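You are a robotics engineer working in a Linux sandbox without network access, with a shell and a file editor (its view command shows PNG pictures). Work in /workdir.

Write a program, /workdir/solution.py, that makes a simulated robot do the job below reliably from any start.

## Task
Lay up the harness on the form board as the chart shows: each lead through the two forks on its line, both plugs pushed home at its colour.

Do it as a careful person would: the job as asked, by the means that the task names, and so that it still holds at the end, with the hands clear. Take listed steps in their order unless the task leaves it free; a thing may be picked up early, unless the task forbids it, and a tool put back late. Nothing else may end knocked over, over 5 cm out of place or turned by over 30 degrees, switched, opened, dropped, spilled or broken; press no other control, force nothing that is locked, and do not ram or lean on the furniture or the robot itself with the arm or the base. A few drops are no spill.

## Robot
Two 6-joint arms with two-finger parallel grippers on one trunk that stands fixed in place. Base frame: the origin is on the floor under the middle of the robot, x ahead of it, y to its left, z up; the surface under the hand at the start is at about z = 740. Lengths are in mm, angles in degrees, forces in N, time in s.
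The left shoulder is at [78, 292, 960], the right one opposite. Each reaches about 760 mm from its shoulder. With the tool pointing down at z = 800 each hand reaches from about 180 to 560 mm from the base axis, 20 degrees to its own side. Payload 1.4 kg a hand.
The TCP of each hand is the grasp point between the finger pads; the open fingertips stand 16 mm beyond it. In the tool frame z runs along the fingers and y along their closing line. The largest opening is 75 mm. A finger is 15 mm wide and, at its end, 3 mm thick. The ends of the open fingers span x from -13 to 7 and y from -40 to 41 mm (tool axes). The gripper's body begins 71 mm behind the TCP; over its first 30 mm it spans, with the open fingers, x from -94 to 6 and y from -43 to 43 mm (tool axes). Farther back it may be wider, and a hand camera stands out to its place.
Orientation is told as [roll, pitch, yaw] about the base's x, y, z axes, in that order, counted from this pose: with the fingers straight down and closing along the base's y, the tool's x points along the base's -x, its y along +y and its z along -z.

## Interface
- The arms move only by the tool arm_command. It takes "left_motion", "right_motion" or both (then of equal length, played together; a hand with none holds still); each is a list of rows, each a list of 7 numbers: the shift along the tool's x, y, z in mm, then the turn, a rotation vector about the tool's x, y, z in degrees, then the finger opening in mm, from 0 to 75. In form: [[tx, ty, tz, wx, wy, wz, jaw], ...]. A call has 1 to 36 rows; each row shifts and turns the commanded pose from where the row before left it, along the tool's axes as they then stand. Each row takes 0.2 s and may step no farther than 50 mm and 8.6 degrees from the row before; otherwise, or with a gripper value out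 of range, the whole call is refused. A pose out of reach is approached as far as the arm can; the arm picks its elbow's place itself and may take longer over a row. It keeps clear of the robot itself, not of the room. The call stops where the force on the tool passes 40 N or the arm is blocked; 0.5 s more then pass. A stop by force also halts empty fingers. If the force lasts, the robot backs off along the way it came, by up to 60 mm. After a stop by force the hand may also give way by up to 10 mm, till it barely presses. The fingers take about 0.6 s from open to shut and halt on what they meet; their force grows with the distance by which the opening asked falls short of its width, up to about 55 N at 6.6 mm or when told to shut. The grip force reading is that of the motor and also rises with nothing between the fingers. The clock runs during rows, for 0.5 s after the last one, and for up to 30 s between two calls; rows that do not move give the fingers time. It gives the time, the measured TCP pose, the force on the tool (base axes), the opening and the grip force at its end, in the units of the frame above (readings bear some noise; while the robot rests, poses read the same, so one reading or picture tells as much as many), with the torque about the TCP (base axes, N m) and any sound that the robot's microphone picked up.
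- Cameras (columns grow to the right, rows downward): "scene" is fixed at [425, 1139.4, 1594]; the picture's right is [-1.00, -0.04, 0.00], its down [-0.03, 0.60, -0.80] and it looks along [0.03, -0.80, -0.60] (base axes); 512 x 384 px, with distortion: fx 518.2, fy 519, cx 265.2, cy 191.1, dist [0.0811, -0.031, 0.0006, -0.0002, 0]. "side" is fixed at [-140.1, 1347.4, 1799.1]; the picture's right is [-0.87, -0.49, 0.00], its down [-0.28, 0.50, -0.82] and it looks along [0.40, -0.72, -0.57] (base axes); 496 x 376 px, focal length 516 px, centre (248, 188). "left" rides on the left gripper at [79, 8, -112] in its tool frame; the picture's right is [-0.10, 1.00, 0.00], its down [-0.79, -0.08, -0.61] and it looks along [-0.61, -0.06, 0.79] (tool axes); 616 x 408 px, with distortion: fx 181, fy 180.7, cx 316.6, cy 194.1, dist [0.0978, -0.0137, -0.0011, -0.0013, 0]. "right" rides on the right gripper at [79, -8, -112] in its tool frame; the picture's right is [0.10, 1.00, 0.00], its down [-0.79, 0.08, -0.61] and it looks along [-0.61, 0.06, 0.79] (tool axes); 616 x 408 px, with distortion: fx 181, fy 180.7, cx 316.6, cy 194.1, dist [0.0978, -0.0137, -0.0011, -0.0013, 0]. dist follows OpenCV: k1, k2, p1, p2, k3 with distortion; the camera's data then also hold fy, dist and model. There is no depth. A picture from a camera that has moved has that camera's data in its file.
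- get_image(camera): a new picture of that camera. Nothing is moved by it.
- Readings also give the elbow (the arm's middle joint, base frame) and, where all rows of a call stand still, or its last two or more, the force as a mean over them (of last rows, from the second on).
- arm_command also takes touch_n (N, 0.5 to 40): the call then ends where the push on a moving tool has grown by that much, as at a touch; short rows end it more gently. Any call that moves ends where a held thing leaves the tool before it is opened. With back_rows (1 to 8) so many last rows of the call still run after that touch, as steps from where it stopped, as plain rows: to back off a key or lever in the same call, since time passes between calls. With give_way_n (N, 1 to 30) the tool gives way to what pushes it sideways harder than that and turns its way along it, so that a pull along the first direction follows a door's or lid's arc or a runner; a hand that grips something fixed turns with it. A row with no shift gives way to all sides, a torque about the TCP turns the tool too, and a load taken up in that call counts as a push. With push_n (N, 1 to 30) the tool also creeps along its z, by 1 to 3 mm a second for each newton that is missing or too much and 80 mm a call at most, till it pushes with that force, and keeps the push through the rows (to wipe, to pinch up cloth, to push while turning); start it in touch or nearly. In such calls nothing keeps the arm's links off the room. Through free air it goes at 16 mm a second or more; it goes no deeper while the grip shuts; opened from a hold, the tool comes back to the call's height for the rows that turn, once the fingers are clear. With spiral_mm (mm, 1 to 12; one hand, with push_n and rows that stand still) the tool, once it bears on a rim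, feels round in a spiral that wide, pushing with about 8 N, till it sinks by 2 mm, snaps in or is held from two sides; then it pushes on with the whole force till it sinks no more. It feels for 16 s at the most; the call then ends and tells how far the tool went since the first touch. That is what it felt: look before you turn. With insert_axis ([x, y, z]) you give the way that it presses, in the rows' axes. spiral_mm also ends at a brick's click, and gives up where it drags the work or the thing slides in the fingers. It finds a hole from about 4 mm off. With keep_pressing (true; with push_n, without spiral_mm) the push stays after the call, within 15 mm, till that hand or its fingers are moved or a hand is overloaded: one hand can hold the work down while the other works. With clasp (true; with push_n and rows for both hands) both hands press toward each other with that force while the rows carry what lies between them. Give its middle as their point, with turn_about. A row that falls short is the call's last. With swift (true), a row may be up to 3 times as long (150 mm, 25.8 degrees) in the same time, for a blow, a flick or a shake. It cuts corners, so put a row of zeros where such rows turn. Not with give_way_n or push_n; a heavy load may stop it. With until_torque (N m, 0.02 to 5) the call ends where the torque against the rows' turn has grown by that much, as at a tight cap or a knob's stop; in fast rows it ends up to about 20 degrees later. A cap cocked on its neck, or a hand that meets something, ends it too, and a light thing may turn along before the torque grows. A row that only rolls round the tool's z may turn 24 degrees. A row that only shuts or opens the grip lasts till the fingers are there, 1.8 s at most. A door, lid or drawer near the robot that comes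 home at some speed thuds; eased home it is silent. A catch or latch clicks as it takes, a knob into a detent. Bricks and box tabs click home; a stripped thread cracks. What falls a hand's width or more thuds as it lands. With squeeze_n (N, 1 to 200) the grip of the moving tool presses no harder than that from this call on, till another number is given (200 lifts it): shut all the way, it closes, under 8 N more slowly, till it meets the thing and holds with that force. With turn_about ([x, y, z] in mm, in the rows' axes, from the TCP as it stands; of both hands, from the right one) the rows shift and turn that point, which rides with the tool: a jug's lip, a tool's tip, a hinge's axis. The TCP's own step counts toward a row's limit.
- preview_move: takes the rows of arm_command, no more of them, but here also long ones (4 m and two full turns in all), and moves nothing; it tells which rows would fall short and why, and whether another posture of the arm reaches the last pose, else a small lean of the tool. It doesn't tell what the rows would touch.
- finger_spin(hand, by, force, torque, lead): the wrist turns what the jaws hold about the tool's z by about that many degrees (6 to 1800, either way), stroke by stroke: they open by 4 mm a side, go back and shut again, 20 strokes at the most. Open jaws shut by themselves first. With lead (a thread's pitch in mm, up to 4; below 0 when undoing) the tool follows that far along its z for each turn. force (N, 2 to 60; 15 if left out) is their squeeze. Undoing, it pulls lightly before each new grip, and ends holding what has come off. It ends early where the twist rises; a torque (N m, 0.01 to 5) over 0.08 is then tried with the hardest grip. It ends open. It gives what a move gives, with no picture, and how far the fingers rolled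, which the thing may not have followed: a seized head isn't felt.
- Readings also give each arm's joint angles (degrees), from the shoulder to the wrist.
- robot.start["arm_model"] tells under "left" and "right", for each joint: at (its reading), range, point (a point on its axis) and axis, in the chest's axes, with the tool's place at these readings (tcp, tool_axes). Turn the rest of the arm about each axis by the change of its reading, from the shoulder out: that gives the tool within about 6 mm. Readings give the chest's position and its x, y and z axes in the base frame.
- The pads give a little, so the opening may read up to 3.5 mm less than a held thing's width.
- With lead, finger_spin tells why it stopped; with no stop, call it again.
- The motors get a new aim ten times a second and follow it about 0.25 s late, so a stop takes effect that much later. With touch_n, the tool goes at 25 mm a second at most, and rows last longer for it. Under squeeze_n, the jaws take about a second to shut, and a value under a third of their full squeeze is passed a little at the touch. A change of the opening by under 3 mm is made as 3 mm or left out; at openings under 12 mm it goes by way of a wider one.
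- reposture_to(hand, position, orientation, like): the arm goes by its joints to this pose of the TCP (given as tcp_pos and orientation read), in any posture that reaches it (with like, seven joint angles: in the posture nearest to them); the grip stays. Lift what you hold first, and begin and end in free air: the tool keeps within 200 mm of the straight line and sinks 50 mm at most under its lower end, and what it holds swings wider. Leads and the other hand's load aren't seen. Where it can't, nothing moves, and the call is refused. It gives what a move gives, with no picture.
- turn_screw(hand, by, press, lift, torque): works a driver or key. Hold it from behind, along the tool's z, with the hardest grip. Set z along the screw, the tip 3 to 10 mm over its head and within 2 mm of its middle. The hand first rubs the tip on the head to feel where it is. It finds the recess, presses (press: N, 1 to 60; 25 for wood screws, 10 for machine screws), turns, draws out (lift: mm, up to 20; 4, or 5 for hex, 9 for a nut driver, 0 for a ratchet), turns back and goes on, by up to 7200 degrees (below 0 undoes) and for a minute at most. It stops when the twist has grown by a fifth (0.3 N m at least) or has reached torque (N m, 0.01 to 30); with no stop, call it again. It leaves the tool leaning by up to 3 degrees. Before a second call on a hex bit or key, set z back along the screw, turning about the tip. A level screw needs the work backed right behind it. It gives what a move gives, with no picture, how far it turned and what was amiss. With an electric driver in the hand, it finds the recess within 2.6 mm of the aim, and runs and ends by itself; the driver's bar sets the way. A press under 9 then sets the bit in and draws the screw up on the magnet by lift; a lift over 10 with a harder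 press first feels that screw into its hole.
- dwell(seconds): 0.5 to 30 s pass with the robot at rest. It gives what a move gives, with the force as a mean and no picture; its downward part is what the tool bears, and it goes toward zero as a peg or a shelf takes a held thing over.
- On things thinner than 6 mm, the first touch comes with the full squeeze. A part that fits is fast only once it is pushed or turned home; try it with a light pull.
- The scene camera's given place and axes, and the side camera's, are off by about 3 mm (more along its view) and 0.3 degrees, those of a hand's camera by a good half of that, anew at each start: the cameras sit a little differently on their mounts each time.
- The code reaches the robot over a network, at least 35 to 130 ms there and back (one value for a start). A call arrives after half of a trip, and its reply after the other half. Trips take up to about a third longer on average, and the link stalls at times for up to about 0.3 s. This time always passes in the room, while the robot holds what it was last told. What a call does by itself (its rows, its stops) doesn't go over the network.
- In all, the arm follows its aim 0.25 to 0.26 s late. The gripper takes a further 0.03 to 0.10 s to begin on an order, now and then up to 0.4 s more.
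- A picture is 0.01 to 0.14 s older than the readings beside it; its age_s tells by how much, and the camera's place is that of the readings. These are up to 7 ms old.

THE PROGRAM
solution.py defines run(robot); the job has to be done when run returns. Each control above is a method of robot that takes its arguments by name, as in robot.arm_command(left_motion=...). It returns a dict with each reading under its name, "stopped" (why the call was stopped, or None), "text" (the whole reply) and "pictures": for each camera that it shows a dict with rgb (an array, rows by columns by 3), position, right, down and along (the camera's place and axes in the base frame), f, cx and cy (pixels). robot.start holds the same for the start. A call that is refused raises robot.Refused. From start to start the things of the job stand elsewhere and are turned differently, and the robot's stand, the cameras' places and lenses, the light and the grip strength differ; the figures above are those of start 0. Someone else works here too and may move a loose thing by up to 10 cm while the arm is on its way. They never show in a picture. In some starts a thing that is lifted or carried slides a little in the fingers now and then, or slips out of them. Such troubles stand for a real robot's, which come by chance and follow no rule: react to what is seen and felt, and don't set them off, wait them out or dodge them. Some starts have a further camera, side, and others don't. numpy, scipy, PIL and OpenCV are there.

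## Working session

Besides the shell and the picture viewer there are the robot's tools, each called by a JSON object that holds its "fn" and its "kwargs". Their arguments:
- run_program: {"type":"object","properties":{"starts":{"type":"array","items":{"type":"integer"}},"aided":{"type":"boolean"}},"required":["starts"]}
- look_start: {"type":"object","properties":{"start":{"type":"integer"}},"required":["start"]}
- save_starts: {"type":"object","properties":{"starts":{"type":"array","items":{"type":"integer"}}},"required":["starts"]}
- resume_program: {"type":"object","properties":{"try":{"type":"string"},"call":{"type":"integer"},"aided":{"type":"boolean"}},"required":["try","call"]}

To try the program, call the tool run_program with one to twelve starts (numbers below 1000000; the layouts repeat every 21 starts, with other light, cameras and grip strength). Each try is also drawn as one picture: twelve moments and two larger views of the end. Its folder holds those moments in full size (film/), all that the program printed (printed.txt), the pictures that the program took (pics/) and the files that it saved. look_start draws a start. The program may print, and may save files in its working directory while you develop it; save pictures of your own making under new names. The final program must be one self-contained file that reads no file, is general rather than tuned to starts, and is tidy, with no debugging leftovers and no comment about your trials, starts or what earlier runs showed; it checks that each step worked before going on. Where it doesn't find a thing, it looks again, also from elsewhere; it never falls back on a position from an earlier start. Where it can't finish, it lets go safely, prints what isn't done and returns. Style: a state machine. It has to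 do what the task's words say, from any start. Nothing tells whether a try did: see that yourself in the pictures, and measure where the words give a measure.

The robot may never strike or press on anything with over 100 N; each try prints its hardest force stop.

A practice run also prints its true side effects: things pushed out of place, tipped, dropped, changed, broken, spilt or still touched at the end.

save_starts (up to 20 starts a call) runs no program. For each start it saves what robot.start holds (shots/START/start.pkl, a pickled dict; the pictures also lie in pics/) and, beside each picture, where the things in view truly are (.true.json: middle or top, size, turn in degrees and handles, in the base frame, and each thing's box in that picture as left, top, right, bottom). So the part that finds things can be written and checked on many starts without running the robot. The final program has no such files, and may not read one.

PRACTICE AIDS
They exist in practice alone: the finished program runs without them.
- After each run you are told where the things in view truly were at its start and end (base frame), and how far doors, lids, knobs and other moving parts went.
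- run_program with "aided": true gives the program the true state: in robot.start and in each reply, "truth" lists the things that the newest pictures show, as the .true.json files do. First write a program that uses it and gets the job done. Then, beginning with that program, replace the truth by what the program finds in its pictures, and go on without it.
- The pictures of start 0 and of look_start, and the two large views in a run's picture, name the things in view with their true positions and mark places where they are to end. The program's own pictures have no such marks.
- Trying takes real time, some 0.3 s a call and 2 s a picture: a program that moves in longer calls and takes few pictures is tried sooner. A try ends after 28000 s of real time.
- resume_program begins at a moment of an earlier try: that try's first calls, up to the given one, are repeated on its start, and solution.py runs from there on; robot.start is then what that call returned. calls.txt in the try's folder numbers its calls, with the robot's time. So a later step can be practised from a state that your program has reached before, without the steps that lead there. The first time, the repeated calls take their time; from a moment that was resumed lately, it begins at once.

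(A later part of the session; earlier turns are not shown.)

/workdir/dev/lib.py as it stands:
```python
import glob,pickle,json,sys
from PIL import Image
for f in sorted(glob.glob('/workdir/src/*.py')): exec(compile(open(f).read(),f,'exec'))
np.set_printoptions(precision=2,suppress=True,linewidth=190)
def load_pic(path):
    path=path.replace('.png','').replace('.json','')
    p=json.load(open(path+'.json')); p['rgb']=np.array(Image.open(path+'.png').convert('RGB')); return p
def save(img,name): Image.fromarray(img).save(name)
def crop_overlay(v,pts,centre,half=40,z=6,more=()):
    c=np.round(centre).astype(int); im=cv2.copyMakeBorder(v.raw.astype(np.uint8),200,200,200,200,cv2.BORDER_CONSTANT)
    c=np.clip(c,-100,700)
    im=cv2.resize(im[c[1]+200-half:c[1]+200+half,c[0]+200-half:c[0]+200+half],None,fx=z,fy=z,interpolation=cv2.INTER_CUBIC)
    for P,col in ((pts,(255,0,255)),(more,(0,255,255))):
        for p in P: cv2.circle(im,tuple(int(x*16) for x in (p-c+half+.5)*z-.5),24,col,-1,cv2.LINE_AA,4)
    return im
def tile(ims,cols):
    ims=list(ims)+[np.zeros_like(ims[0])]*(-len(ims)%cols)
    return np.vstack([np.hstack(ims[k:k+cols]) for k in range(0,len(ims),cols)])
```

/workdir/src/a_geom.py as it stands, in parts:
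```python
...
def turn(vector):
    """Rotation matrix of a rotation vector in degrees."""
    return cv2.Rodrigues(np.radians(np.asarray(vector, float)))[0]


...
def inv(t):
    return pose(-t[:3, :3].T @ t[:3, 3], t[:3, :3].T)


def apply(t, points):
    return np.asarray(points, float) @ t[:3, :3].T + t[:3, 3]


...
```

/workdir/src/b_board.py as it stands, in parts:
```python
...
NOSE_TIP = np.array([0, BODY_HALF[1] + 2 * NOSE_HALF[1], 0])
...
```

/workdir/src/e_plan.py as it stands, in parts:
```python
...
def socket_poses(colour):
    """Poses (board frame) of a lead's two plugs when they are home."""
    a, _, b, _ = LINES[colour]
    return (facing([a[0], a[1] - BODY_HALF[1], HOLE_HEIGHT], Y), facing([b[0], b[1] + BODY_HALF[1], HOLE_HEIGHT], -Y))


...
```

{"fn": "run_program", "kwargs": {"starts": [0,9,3], "aided": true}}

```text
start 0: the program ran to its end; ended at 128 s after 99 calls; force stops 0; side effects: none; picture: runs/017_start0/film.png
truly, at the start (base frame, mm): red lead middle [383.0, 181.0, 743.0]; red plug middle [416.0, 424.0, 747.0], turned -8.0 degrees; red plug middle [350.0, -61.0, 747.0], turned 172.0 degrees; blue lead middle [689.0, -54.0, 743.0]; blue plug middle [744.0, 248.0, 747.0], turned -9.0 degrees; blue plug middle [648.0, -358.0, 747.0], turned 170.0 degrees; yellow lead middle [694.0, 65.0, 743.0]; yellow plug middle [698.0, 355.0, 747.0], turned -10.0 degrees; yellow plug middle [715.0, -224.0, 747.0], turned 167.0 degrees; green lead middle [379.0, -75.0, 743.0]; green plug middle [396.0, 160.0, 747.0], turned -4.0 degrees; green plug middle [361.0, -309.0, 747.0], turned 176.0 degrees
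truly, at the end (base frame, mm): red lead middle [384.0, 136.0, 743.0]; red plug middle [410.0, 380.0, 747.0], turned -7.0 degrees; red plug middle [365.0, -108.0, 747.0], turned 175.0 degrees; blue lead middle [689.0, -54.0, 743.0]; blue plug middle [744.0, 248.0, 747.0], turned -9.0 degrees; blue plug middle [648.0, -358.0, 747.0], turned 170.0 degrees; yellow lead middle [694.0, 65.0, 743.0]; yellow plug middle [698.0, 355.0, 747.0], turned -10.0 degrees; yellow plug middle [715.0, -224.0, 747.0], turned 167.0 degrees; green lead middle [380.0, -75.0, 743.0]; green plug middle [396.0, 160.0, 747.0], turned -4.0 degrees; green plug middle [361.0, -309.0, 747.0], turned 176.0 degrees
34 pick red 1 True -35/0 False
66 pick red 1 True -35/0 False
99 pick red 1 True -35/0 False
real 177

start 9: the program ran to its end; ended at 142 s after 81 calls; force stops 0; side effects: fm green b is still touched; fm green is still touched; picture: runs/017_start9/film.png
truly, at the start (base frame, mm): red lead middle [365.0, 224.0, 743.0]; red plug middle [378.0, 469.0, 747.0], turned -3.0 degrees; red plug middle [352.0, -20.0, 747.0], turned 177.0 degrees; blue lead middle [649.0, -125.0, 743.0]; blue plug middle [667.0, 182.0, 747.0], turned -3.0 degrees; blue plug middle [632.0, -432.0, 747.0], turned 177.0 degrees; yellow lead middle [707.0, 115.0, 743.0]; yellow plug middle [698.0, 412.0, 747.0], turned 2.0 degrees; yellow plug middle [716.0, -182.0, 747.0], turned -178.0 degrees; green lead middle [373.0, -90.0, 743.0]; green plug middle [390.0, 145.0, 747.0], turned -4.0 degrees; green plug middle [357.0, -325.0, 747.0], turned 176.0 degrees
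truly, at the end (base frame, mm): red lead middle [353.0, 226.0, 743.0]; red plug middle [378.0, 469.0, 747.0], turned -3.0 degrees; red plug middle [349.0, -17.0, 747.0], turned -169.0 degrees; blue lead middle [649.0, -125.0, 743.0]; blue plug middle [667.0, 182.0, 747.0], turned -3.0 degrees; blue plug middle [632.0, -432.0, 747.0], turned 177.0 degrees; yellow lead middle [707.0, 115.0, 743.0]; yellow plug middle [698.0, 412.0, 747.0], turned 2.0 degrees; yellow plug middle [716.0, -182.0, 747.0], turned -178.0 degrees; green lead middle [389.0, 83.0, 750.0]; green plug middle [399.0, 295.0, 747.0], turned -35.0 degrees; green plug middle [454.0, -132.0, 773.0], turned 176.0 degrees; lay-up chart middle [901.0, -133.0, 830.0], turned -94.0 degrees
20 pick green 1 True 0/0 True
real 309

start 3: the program ran to its end; ended at 142 s after 79 calls; force stops 0; side effects: fm red b is still touched; fm red is still touched; picture: runs/017_start3/film.png
truly, at the start (base frame, mm): red lead middle [370.0, 97.0, 743.0]; red plug middle [380.0, 342.0, 747.0], turned -2.0 degrees; red plug middle [360.0, -148.0, 747.0], turned 178.0 degrees; blue lead middle [733.0, -159.0, 743.0]; blue plug middle [768.0, 145.0, 747.0], turned -6.0 degrees; blue plug middle [688.0, -460.0, 747.0], turned 177.0 degrees; yellow lead middle [690.0, 5.0, 743.0]; yellow plug middle [666.0, 299.0, 747.0], turned 7.0 degrees; yellow plug middle [765.0, -273.0, 748.0], turned -146.0 degrees; green lead middle [389.0, -286.0, 743.0]; green plug middle [385.0, -50.0, 747.0], turned 1.0 degrees; green plug middle [392.0, -521.0, 747.0], turned -179.0 degrees
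truly, at the end (base frame, mm): red lead middle [511.0, -61.0, 764.0]; red plug middle [373.0, 135.0, 750.0], turned -73.0 degrees; red plug middle [616.0, -260.0, 800.0], turned 147.0 degrees; blue lead middle [733.0, -159.0, 743.0]; blue plug middle [768.0, 145.0, 747.0], turned -6.0 degrees; blue plug middle [688.0, -460.0, 747.0], turned 177.0 degrees; yellow lead middle [690.0, 5.0, 743.0]; yellow plug middle [666.0, 299.0, 747.0], turned 7.0 degrees; yellow plug middle [765.0, -273.0, 748.0], turned -146.0 degrees; green lead middle [389.0, -286.0, 743.0]; green plug middle [385.0, -50.0, 747.0], turned 1.0 degrees; green plug middle [392.0, -521.0, 747.0], turned -179.0 degrees; lay-up chart middle [897.0, -167.0, 830.0], turned -81.0 degrees; tape roll middle [940.0, -530.0, 749.0], turned -90.0 degrees
15 pick red 1 True -20/0 True
real 300
```

```bash
cd /workdir; for s in 0 9 3; do grep -v '~' runs/017_start$s/trace.txt | sed -E 's/\([0-9]+, [0-9]+\) 0.00  err [^T]*//' | cut -c1-230; done
```

```text
5 sight rB (163, 195) 0.82  err [-0.1 -0.3  0.5] y-1 p1
7 sight rB (151, 202) 0.81  err [-0.2 -0.5  0.5] y-1 p2
14 shut rB (151, 216) 0.83 boot [ 1.   0.  15.9] [-34.2   0.9  -0.1] w 7.0 err [-0.5 -0.2 -0.5] y-1 p3 [0.4 1.1 3. ]
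21 shut rB (147, 211) 0.79 boot [ 1.2  0.2 16.6] [-34.4   0.5  -0.5] w 6.8 err [-0.6 -0.8  0.8] y-2 p3 [0.7 1.  3. ]
28 shut rB (142, 203) 0.75 boot [ 2.   0.1 16.8] [-34.3  -0.2  -1. ] w 6.5 err [-0.8 -0.3  0.1] y-2 p3 [-0.4  0.   3.8]
34 pick red 1 True -35/0 False
36 sight rB (149, 185) 0.92  err [-1.   0.3  1.2] y-2 p4
38 sight rB (154, 205) 0.85  err [-1.3  0.3  1.1] y-2 p4
46 shut rB (137, 195) 0.74 boot [ 1.4  0.2 16.1] [-35.   -0.6  -0.8] w 6.8 err [-0.7 -0.4  1.2] y-2 p4 [0.3 0.1 2.6]
53 shut rB (143, 194) 0.75 boot [ 1.5  0.1 16.1] [-34.5  -2.2  -0.9] w 6.8 err [-1.9 -0.4  1.4] y-2 p4 [ 0.  -0.2  2.5]
60 shut rB (144, 196) 0.75 boot [ 1.5  0.1 16.1] [-34.7  -1.3  -0.8] w 6.8 err [-1.4 -0.7  1.7] y-2 p3 [0.3 1.1 2.4]
66 pick red 1 True -35/0 False
68 sight rB (151, 185) 0.86  err [-1.1  0.   1.8] y-1 p4
70 sight rB (146, 189) 0.83  err [-1.6 -0.1  1.7] y-1 p4
79 shut rB (144, 194) 0.79 boot [ 1.7  0.2 15.9] [-34.5  -1.6  -1.3] w 6.6 err [-1.9 -0.6  1.9] y-1 p4 [-0.4 -0.2  3.4]
86 shut rB (145, 195) 0.83 boot [ 1.6  0.1 16.8] [-34.7  -2.7  -1.9] w 6.3 err [-1.7 -1.1  1.3] y-2 p4 [ 0.1 -0.5  3.4]
94 shut rB (149, 197) 0.77 boot [ 2.  -0.  15.9] [-34.6  -1.   -1. ] w 6.5 err [-1.6 -1.3  1.7] y-2 p5 [0.1 0.4 3.2]
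99 pick red 1 True -35/0 False
5 sight gB (196, 204) 0.86  err [-0.1  1.   0.5] y-0 p0
7 sight gB (168, 221) 0.84  err [-0.3  1.   0.4] y-0 p-0
14 shut gB (146, 205) 0.78 boot [ 7.7 -1.  10.6] [-0.  -0.5  0.6] w 2.2 err [-0.3  0.6 -0.7] y-0 p-0 [1.  1.8 4.8]
20 shut gB (146, 208) 0.81 boot [-0.1 -0.7 10.5] [ 0.  -1.7 -1.9] w 7.0 err [ 0.   1.8 -0.8] y0 p-2 [0.3 0.9 4.5]
20 pick green 1 True 0/0 True
22 hold gB (152, 163) 0.77 boot [ 0.5 -0.7 10.7] [-0.1 -0.2 -1.5] w 7.0 err [-0.4  0.7  0. ] y-1 p-0
---- spiral (0, 2)
26 nose gB TRUE [-0.4 -3.2  1.4] p1 [ 0.4 -3.7  1.4] [ 0.1 -0.1  0.3] [ 0.2 -0.8  0. ]
time 19.0
28 nose gB TRUE [-8.4 -0.3 -7.5] p-6 [-10.4  -1.8 -10. ] [-11.1   5.5   3.8] [-1.   8.4 -0.6]
30 hold gB (140, 148) 0.85 boot [ 3.2 -1.  11.7] [ 2.1 10.5 -0.9] w 6.7 err [ 0.4 -1.1  2.2] y0 p5
---- spiral (2.5, -3)
34 nose gB TRUE [ 2.6 -0.3 -6.1] p-5 [ 2.7  1.5 -1.8] [ 0.5 -0.1  0.1] [ 2.2  3.6 -0.5]
time 17.500000000000007
36 nose gB TRUE [  3.   -0.2 -13.3] p-3 [  1.4   0.6 -15.5] [-6.4  1.7  1.5] [-1.9  8.2  4. ]
38 hold gB (124, 131) 0.55 boot [ 3.3 -0.9 11.7] [ 2.1 10.4  0.5] w 6.4 err [-0.1 -0.8 -1.4] y-1 p-3
---- spiral (-3, 0)
42 nose gB TRUE [-1.   1.8  0. ] p0 [-0.9  2.4  1.3] [ 1.5 -1.7 -0.2] [-1.7  1.9 -1.9]
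time 18.099999999999994
44 nose gB TRUE [0.4 6.8 0.4] p1 [-1.9  7.3 -4.5] [-5.2 -2.1  1.4] [-6.1  8.5  2.6]
46 hold gB (121, 128) 0.50 boot [ 3.7 -0.4 11.9] [ 2.6 10.4  4.3] w 6.1 err [ 0.5 -0.4  0.2] y1 p1
---- sweep (0, 2)
50 nose gB TRUE [0.8 6.8 0. ] p0 [-0.7  6.7  1.8] [3.  0.4 0.2] [-2.4 -0.6 -1.4]
52 nose gB TRUE [-0.2  6.8  0. ] p0 [-0.8  6.6  2.6] [ 3.2  0.6 -0.2] [-2.   3.1 -1.6]
54 nose gB TRUE [-0.2  6.8  0. ] p0 [-0.8  6.5  2.6] [ 3.2  0.6 -0.2] [-1.8  3.6 -1.1]
56 nose gB TRUE [ 0.3  6.8 -0.4] p-1 [-0.8  6.6  2.7] [ 3.3  0.7 -0.7] [-1.5  9.  -0.7]
58 hold gB (139, 153) 0.50 boot [ 3.6 -0.6 11.8] [ 2.6 10.4  3.6] w 6.1 err [ 0.7 -0.3  2.6] y2 p6
---- sweep (2.5, -3)
62 nose gB TRUE [ 0.3  5.7 -0.3] p-3 [-1.7  6.   4.5] [3.2 1.2 0.4] [-1.4  0.  -3. ]
64 nose gB TRUE [ 0.3  5.7 -0.3] p-3 [-1.7  6.   4.7] [3.2 1.2 0.3] [-3.4  3.5 -0.7]
66 nose gB TRUE [ 0.3  5.7 -0.3] p-3 [-1.8  6.   4.7] [3.2 1.2 0.3] [-2.5  2.1  0.3]
68 nose gB TRUE [ 0.3  5.7 -0.3] p-3 [-1.6  6.   4.7] [ 3.2  1.3 -0.2] [-1.8  8.7 -0.7]
70 hold gB (140, 151) 0.50 boot [ 3.3 -0.7 11.7] [ 2.5 10.7  3.3] w 6.1 err [1.3 0.3 2.4] y3 p8
---- sweep (-3, 0)
74 nose gB TRUE [0.3 5.7 0.3] p-4 [-2.2  5.4  5.3] [2.8 0.4 0.1] [-0.7  2.  -1.3]
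76 nose gB TRUE [0.3 5.7 0.3] p-4 [-2.2  5.5  5.2] [2.7 0.5 0. ] [-3.9  3.8 -0.4]
78 nose gB TRUE [0.3 5.7 0.3] p-4 [-2.2  5.5  5.1] [ 2.6  0.4 -0. ] [-3.4  4.4  0.8]
80 nose gB TRUE [0.7 5.7 0.3] p-4 [-2.2  5.5  5.2] [ 2.6  0.5 -0.4] [-2.2  8.8  0.4]
5 sight rB (172, 208) 0.96  err [-0.3  0.8  0.5] y1 p0
7 sight rB (160, 217) 0.85  err [-0.9  1.2  0.4] y-2 p1
15 shut rB (158, 214) 0.83 boot [ 2.2  0.2 13.3] [-19.6   0.1  -0.9] w 7.0 err [-1.4  1.  -0.6] y-1 p1 [ 0.2 -0.5  1. ]
15 pick red 1 True -20/0 True
17 hold rB (135, 145) 0.64 boot [ 2.3 -0.2 13.5] [-19.2   0.6  -0.5] w 7.0 err [ 1.2  0.8 -1.8] y-1 p1
---- spiral (0, 2)
20 nose rB TRUE [ 0.6 -1.2  2.6] p-1 [ 0.  -2.1  0.7] [-0.2  0.7  0.1] [ 1.2  0.3 -1. ]
time 19.5
22 nose rB TRUE [ 0.2  5.7 -0.7] p-4 [-3.4  3.1 -5.2] [-8.5 -0.3  5.5] [-1.8  9.3  3.5]
24 hold rB (118, 126) 0.68 boot [ 2.7  0.7 13.4] [-19.8   0.4  -0.6] w 6.8 err [ 1.2  0.7 -3.5] y2 p-2
---- spiral (2.5, -3)
28 nose rB TRUE [-0.4  5.8  0.2] p-2 [0.7 4.6 0.1] [ 1.7  0.3 -0.9] [ 1.4  2.  -2.5]
time 18.5
30 nose rB TRUE [-0.6  7.8 -0.2] p2 [-3.3  5.3 -6.1] [-3.8 -1.3  3. ] [-3.   8.  -2.3]
32 hold rB (117, 127) 0.80 boot [ 4.   0.5 13.9] [-19.4  -4.   -1.5] w 6.2 err [ 0.7  0.3 -1.4] y-1 p4
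---- spiral (-3, 0)
36 nose rB TRUE [ 0.   6.7 -0.7] p-4 [0.  6.5 0.8] [ 1.8 -0.7 -1.1] [-1.7 -0.7 -1.6]
time 19.799999999999997
38 nose rB TRUE [0.3 7.8 0. ] p0 [-6.9  5.7 -7.6] [-6.5 -0.8  5.3] [ 0.9  9.2 -2.1]
40 hold rB (119, 130) 0.80 boot [ 6.6 -0.2 13.1] [-19.4 -13.4  -0.6] w 5.7 err [ 0.2  0.  -1.7] y-2 p1
---- sweep (0, 2)
44 nose rB TRUE [0.6 5.6 0.1] p-7 [1.  6.6 4.2] [ 1.2 -0.3 -1.4] [-1.1 -2.6 -3.7]
46 nose rB TRUE [0.2 5.6 0.1] p-7 [1.1 6.4 5. ] [ 2.6 -0.1 -0.9] [ 1.4  0.4 -3.1]
48 nose rB TRUE [ 0.2  5.6 -0.9] p-7 [1.1 6.3 4.8] [ 2.7 -0.1 -0.9] [ 2.7  2.4 -1.7]
50 nose rB TRUE [-0.2  5.6  0.1] p-7 [1.4 6.3 5.2] [ 2.7  0.2 -0.8] [ 3.   6.6 -4.9]
52 hold rB (111, 121) 0.76 boot [ 7.8  0.4 13.7] [-19.8 -15.5  -1.5] w 5.1 err [-0.1 -0.5  1.3] y-3 p12
---- sweep (2.5, -3)
56 nose rB TRUE [-0.2  4.3 -0.6] p-11 [1.5 6.2 5.9] [ 1.3  0.7 -0.8] [ 1.1 -1.9 -4.9]
58 nose rB TRUE [-0.2  4.3 -0.6] p-11 [1.7 6.1 6.4] [ 1.5  1.1 -0.8] [ 2.3  1.8 -2.5]
60 nose rB TRUE [-0.2  4.3 -0.6] p-11 [1.8 6.1 6.4] [ 1.5  1.1 -0.8] [-0.8 -0.9 -1.9]
62 nose rB TRUE [-0.2  4.2 -1. ] p-12 [2.  6.1 6.7] [ 1.6  1.  -0.8] [ 0.7  5.  -3.7]
64 hold rB (115, 127) 0.76 boot [ 7.5  0.4 13.7] [-19.7 -15.5  -2.6] w 4.9 err [-0.7 -1.   2. ] y-4 p16
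---- sweep (-3, 0)
68 nose rB TRUE [-0.3  0.   0.4] p-21 [-8.4  1.2 14.1] [ 1.5  2.4 -0.6] [-3.   0.2 -0.1]
70 nose rB TRUE [-0.2  1.4  0.2] p-24 [-10.6   3.5  16. ] [ 2.2  3.1 -0.7] [-0.7  4.7  0. ]
72 nose rB TRUE [-0.1  1.  -0.2] p-20 [-11.2   2.5  12.4] [ 1.7  3.4 -0.6] [ 1.8  4.9 -0.7]
74 nose rB TRUE [-0.4  1.3 -0.4] p-18 [-10.2   2.   10.5] [ 1.2  3.1 -0.8] [-0.2  4.2  0.9]
76 nose rB TRUE [0.2 1.9 0.2] p-14 [-8.6  1.2  5.8] [ 0.1  2.9 -1.2] [0.4 4.8 1.7]
78 nose rB TRUE [ 9.3 60.  52.8] p9 [-6.  66.5 51.7] [ 9.9  4.7 -7.4] [ 0.6  0.  -1.1]
```

```bash
cd /workdir && cat > dev/press.py <<'E'
import sys
exec(open('dev/lib.py').read())
np.set_printoptions(precision=1)
for d in sys.argv[1:]:
    EV=pickle.load(open(f'runs/{d}/ev.pkl','rb')); L=pickle.load(open(f'runs/{d}/log.pkl','rb')); prev=None
    for n,tag,col,i,cam,tool,p,s,t,board in EV:
        if tag!='nose' or not t: continue
        S=board@socket_poses(col)[i]
        ax=turn(t['yaw']*Z)@turn((t['tilt']-90)*X)@Y; tr=apply(inv(S),t['centre']+24*ax)-14*Y; est=apply(inv(S)@p,NOSE_TIP)-14*Y
        r=[l[2] for l in L[:n] if l[0]=='arm_command'][-1]; f=np.array(r[('left','right')[i]+'_contact_force'])@S[:3,1]
        yaw=(t['yaw']-180*i+180)%360-180
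        if f<-5 and prev is not None and prev[0]==(col,i) and prev[3]>-5 and prev[1][1]<1:
            print(d[9:],n,col[0]+'AB'[i],'before',prev[1],'est-true z %.1f'%(prev[2][2]-prev[1][2]),'after',tr,'p',t['tilt']-90,'yaw',yaw,'h',np.diff(t['foot_top_z'])[0],'IN' if tr[1]>4 else 'funnel' if tr[1]>0.9 else '')
        prev=((col,i),tr,est,f)
E
python3 dev/press.py 016_start0 016_start14 016_start3
```

```text
0 171 gA before [-2.  -2.8  0.8] est-true z -2.3 after [-3.   0.2  1.3] p 3 yaw 0.0 h 18.0 
0 179 gA before [-1.  -4.8  2.8] est-true z -1.8 after [ 0.   6.2 -0.4] p -1 yaw 0.0 h 17.0 IN
0 221 gB before [ 0.  -2.2  1.8] est-true z -1.9 after [ 1.  -0.3  1.7] p 4 yaw 0.0 h 21.0 
0 241 gB before [ 0.  -3.3  4.7] est-true z -2.8 after [ 1.  -0.3  5.1] p 5 yaw 0.0 h 20.0 
0 249 gB before [ 1.  -3.2 -0.7] est-true z -2.4 after [0.6 1.7 0.1] p 5 yaw 1.0 h 22.0 funnel
0 259 gB before [-1.  -2.4  4.9] est-true z -5.1 after [ 1.  -0.4  3.3] p 8 yaw 0.0 h 23.0 
0 352 bA before [-0.8 -2.8 -0.6] est-true z -0.6 after [0.2 6.2 0. ] p 0 yaw 2.0 h 16.0 IN
0 392 bB before [-0.4 -4.2 -0.8] est-true z 0.0 after [-0.4  1.8  0. ] p 0 yaw 1.0 h 17.0 funnel
0 416 bB before [ 0.7 -9.3  0.3] est-true z 1.4 after [-0.3  4.7  0.3] p -4 yaw 3.0 h 19.0 IN
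0 439 bB before [ 0.  -1.2 -0.6] est-true z -2.0 after [ 0.4  5.8 -0.2] p 2 yaw -1.0 h 18.0 IN
0 457 bB before [ 1.6 -2.2 -0.4] est-true z -1.0 after [0.2 2.8 0.2] p -2 yaw 2.0 h 17.0 funnel
0 544 yA before [-0.4 -2.8 -0.2] est-true z -1.6 after [-2.8  0.2 -0.2] p 2 yaw 2.0 h 19.0 
0 562 yA before [-1.8 -2.8  1.8] est-true z -1.9 after [-3.4  0.2  0.3] p 3 yaw 1.0 h 20.0 
0 578 yA before [-0.6 -3.8 -0.6] est-true z -2.3 after [-1.6  0.2 -2.6] p 1 yaw -1.0 h 18.0 
0 585 yA before [-1.4 -1.8  0.8] est-true z -2.2 after [-3.4  0.2 -0.7] p 3 yaw 1.0 h 20.0 
0 598 yB before [ 1.  -5.2  1.3] est-true z -2.2 after [-1.  -0.2  3.3] p 3 yaw 0.0 h 20.0 
0 608 yB before [ 1.  -1.2  4.3] est-true z -2.9 after [-0.6 -0.4  6.9] p 7 yaw -1.0 h 24.0 
0 615 yB before [ 2.  -4.3  2.5] est-true z -5.1 after [ 4.  -0.4 -0.1] p 7 yaw 0.0 h 23.0 
0 627 yB before [ 1.4 -2.4  4.9] est-true z -5.8 after [ 3.4 -0.5  2.8] p 9 yaw -1.0 h 27.0 
14 50 rA before [ 0.  -4.8  0.3] est-true z -1.3 after [-2.   0.2  0.3] p 3 yaw 0.0 h 19.0 
14 58 rA before [-0.6 -4.8  3.3] est-true z -2.0 after [-1.   0.1  2.7] p 4 yaw 0.0 h 20.0 
14 68 rA before [-0.6 -4.9 -0.9] est-true z -2.6 after [-4.   0.1 -2.9] p 5 yaw 0.0 h 21.0 
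14 75 rA before [ 0.  -5.9  2.1] est-true z -3.1 after [-4.   0.1 -1.5] p 6 yaw 0.0 h 21.0 
14 88 rB before [ 1.4 -4.2  1. ] est-true z -1.8 after [-0.4  1.8  0.6] p -1 yaw 1.0 h 18.0 funnel
14 103 rB before [-0.4 -2.2  0.7] est-true z 0.7 after [ 0.6 -0.2  2.2] p -2 yaw 1.0 h 19.0 
14 115 rB before [-0.4 -1.2 -2.3] est-true z 0.2 after [-0.4 -0.2 -2.3] p -3 yaw 1.0 h 20.0 
14 126 rB before [-0.4 -1.2 -1.3] est-true z -0.3 after [ 1.6 -0.2 -4.3] p -3 yaw 1.0 h 19.0 
14 177 gA before [ 0.  -4.8  0.3] est-true z -2.3 after [ 0.4  3.1 -0.3] p 4 yaw -1.0 h 19.0 funnel
14 193 gB before [ 0.  -6.2 -1. ] est-true z 0.6 after [0.4 2.8 0. ] p 0 yaw -1.0 h 16.0 funnel
3 56 rA before [-0.4 -3.8 -0.7] est-true z -1.1 after [-3.4  0.2 -1.7] p 3 yaw 1.0 h 18.0 
3 68 rA before [ 0.  -3.8  1.8] est-true z -1.3 after [-4.   0.2 -0.7] p 3 yaw 0.0 h 18.0 
3 88 rA before [-1.  -3.8 -1.7] est-true z -1.2 after [0.  2.1 0.1] p 5 yaw 0.0 h 20.0 funnel
3 112 rA before [-0.2 -0.8 -0.7] est-true z -1.7 after [0.3 4.1 0.1] p 5 yaw -3.0 h 20.0 IN
3 126 rB before [ 1.  -5.2 -0.4] est-true z -1.6 after [0.4 2.8 0.4] p 1 yaw -1.0 h 17.0 funnel
3 164 rB before [-1.8 -2.3 -3.7] est-true z 1.4 after [-0.8 -0.3 -5.1] p -5 yaw 2.0 h 20.0 
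3 174 rB before [ 0.2 -0.3 -1.7] est-true z 0.8 after [ 0.2  2.8 -0.3] p -3 yaw 2.0 h 18.0 funnel
3 273 gA before [ 0.6 -4.9  0.7] est-true z -1.8 after [0.2 4.2 0.3] p 3 yaw 2.0 h 18.0 IN
3 297 gA before [ 0.8 -2.8 -0.8] est-true z 1.3 after [0.4 6.2 0.2] p -2 yaw -1.0 h 17.0 IN
3 370 gB before [-0.4 -2.2  1.3] est-true z -2.3 after [ 2.6 -0.3  1.7] p 4 yaw 1.0 h 20.0 
3 381 gB before [-0.4 -3.2  3.3] est-true z -1.8 after [-0.4 -0.3  3.7] p 4 yaw 1.0 h 20.0 
3 393 gB before [-0.4 -3.3  0.7] est-true z -3.6 after [ 0.6  1.7 -0.3] p 4 yaw 1.0 h 21.0 funnel
3 401 gB before [-0.4 -1.3  1.7] est-true z -2.6 after [-1.2  0.4  3.2] p 10 yaw 3.0 h 26.0 
```

```bash
cd /workdir && ls -la . src dev runs && wc -l src/*.py dev/*.py
```

```text
.:
total 100
drwxr-xr-x 10 agent agent  4096 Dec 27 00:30 .
drwxr-xr-x 22 root  root   4096 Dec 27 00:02 ..
drwxr-xr-x  2 agent agent  4096 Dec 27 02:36 __pycache__
drwxr-xr-x  2 agent agent  4096 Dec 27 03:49 dev
drwxr-xr-x  2 agent agent  4096 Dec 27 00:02 pics
drwxr-xr-x 26 agent agent  4096 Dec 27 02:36 runs
drwxr-xr-x 22 agent agent  4096 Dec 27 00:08 shots
-rw-r--r--  1 agent agent 58551 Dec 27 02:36 solution.py
drwxr-xr-x  2 agent agent  4096 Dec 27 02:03 src
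drwxr-xr-x  3 agent agent  4096 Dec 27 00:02 start0
drwxr-xr-x  2 agent agent  4096 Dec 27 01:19 tmp

dev:
total 144
drwxr-xr-x  2 agent agent 4096 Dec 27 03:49 .
drwxr-xr-x 10 agent agent 4096 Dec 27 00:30 ..
-rw-r--r--  1 agent agent 1374 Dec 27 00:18 an1.py
-rw-r--r--  1 agent agent  757 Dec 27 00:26 an2.py
-rw-r--r--  1 agent agent 1117 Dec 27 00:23 avg.py
-rw-r--r--  1 agent agent 7646 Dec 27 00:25 ba.py
-rw-r--r--  1 agent agent 1961 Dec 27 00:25 ba2.py
-rw-r--r--  1 agent agent 4210 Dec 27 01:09 common.py
-rw-r--r--  1 agent agent  583 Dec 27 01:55 e10.py
-rw-r--r--  1 agent agent 3343 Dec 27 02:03 e11.py
-rw-r--r--  1 agent agent 1663 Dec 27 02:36 e12.py
-rw-r--r--  1 agent agent 1954 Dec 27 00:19 e2.py
-rw-r--r--  1 agent agent 2549 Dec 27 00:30 e3.py
-rw-r--r--  1 agent agent 1513 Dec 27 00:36 e4.py
-rw-r--r--  1 agent agent  854 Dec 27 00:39 e5.py
-rw-r--r--  1 agent agent 1383 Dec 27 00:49 e6.py
-rw-r--r--  1 agent agent 1581 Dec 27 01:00 e7.py
-rw-r--r--  1 agent agent  965 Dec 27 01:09 e8.py
-rw-r--r--  1 agent agent 2309 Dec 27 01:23 e9.py
-rw-r--r--  1 agent agent 2215 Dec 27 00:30 exp.py
-rw-r--r--  1 agent agent  930 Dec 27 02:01 grips.py
-rw-r--r--  1 agent agent 3941 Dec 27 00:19 head.py
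-rw-r--r--  1 agent agent  713 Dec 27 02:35 jl.py
-rw-r--r--  1 agent agent 2581 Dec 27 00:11 kin.py
-rw-r--r--  1 agent agent  856 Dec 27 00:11 kin0.py
-rw-r--r--  1 agent agent 1084 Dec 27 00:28 lib.py
-rwxr-xr-x  1 agent agent  110 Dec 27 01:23 mk.sh
-rw-r--r--  1 agent agent  762 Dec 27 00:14 mont.py
-rw-r--r--  1 agent agent 2269 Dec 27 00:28 plugdim.py
-rw-r--r--  1 agent agent  967 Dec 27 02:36 pre.py
-rw-r--r--  1 agent agent  969 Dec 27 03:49 press.py
lrwxrwxrwx  1 agent agent    8 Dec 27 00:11 shots -> ../shots
-rw-r--r--  1 agent agent  580 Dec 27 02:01 tr.py
-rw-r--r--  1 agent agent 2605 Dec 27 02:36 trace.py
-rw-r--r--  1 agent agent 1266 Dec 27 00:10 util.py

runs:
total 104
drwxr-xr-x 26 agent agent 4096 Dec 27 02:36 .
drwxr-xr-x 10 agent agent 4096 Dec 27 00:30 ..
drwxr-xr-x  3 agent agent 4096 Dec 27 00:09 002_start1
drwxr-xr-x  4 agent agent 4096 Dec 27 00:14 003_start0
drwxr-xr-x  4 agent agent 4096 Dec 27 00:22 004_start0
drwxr-xr-x  4 agent agent 4096 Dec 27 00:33 005_start0
drwxr-xr-x  4 agent agent 4096 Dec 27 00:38 006_start0
drwxr-xr-x  4 agent agent 4096 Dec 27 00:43 007_start0
drwxr-xr-x  4 agent agent 4096 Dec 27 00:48 008_start0
drwxr-xr-x  4 agent agent 4096 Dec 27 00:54 009_start0
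drwxr-xr-x  4 agent agent 4096 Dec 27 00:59 010_start0
drwxr-xr-x  4 agent agent 4096 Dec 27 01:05 011_start0
drwxr-xr-x  4 agent agent 4096 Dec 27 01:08 012_start0
drwxr-xr-x  4 agent agent 4096 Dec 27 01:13 013_start0
drwxr-xr-x  4 agent agent 4096 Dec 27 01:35 014_start0
drwxr-xr-x  4 agent agent 4096 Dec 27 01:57 015_start0
drwxr-xr-x  4 agent agent 4096 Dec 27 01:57 015_start1
drwxr-xr-x  4 agent agent 4096 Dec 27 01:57 015_start2
drwxr-xr-x  4 agent agent 4096 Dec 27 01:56 015_start3
drwxr-xr-x  4 agent agent 4096 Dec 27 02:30 016_start0
drwxr-xr-x  4 agent agent 4096 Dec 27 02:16 016_start14
drwxr-xr-x  4 agent agent 4096 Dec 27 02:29 016_start3
drwxr-xr-x  4 agent agent 4096 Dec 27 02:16 016_start9
drwxr-xr-x  4 agent agent 4096 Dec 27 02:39 017_start0
drwxr-xr-x  4 agent agent 4096 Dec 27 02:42 017_start3
drwxr-xr-x  4 agent agent 4096 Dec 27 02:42 017_start9

src:
total 80
drwxr-xr-x  2 agent agent  4096 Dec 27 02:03 .
drwxr-xr-x 10 agent agent  4096 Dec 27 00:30 ..
-rw-r--r--  1 agent agent  4873 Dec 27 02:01 a_geom.py
-rw-r--r--  1 agent agent  3455 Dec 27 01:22 b_board.py
-rw-r--r--  1 agent agent 15245 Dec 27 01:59 c_view.py
-rw-r--r--  1 agent agent 12303 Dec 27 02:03 d_arm.py
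-rw-r--r--  1 agent agent  4518 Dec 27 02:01 e_plan.py
-rw-r--r--  1 agent agent  4545 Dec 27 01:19 f_find.py
-rw-r--r--  1 agent agent  8377 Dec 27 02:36 g_end.py
   129 src/a_geom.py
    60 src/b_board.py
   253 src/c_view.py
   243 src/d_arm.py
    91 src/e_plan.py
    83 src/f_find.py
   165 src/g_end.py
    18 dev/an1.py
    19 dev/an2.py
    24 dev/avg.py
   128 dev/ba.py
    31 dev/ba2.py
    73 dev/common.py
    10 dev/e10.py
    60 dev/e11.py
    30 dev/e12.py
    46 dev/e2.py
    40 dev/e3.py
    30 dev/e4.py
    16 dev/e5.py
    23 dev/e6.py
    24 dev/e7.py
    17 dev/e8.py
    36 dev/e9.py
    41 dev/exp.py
    20 dev/grips.py
    72 dev/head.py
    14 dev/jl.py
    49 dev/kin.py
    20 dev/kin0.py
    18 dev/lib.py
    17 dev/mont.py
    39 dev/plugdim.py
    19 dev/pre.py
    14 dev/press.py
    16 dev/tr.py
    43 dev/trace.py
    28 dev/util.py
  2059 total
```

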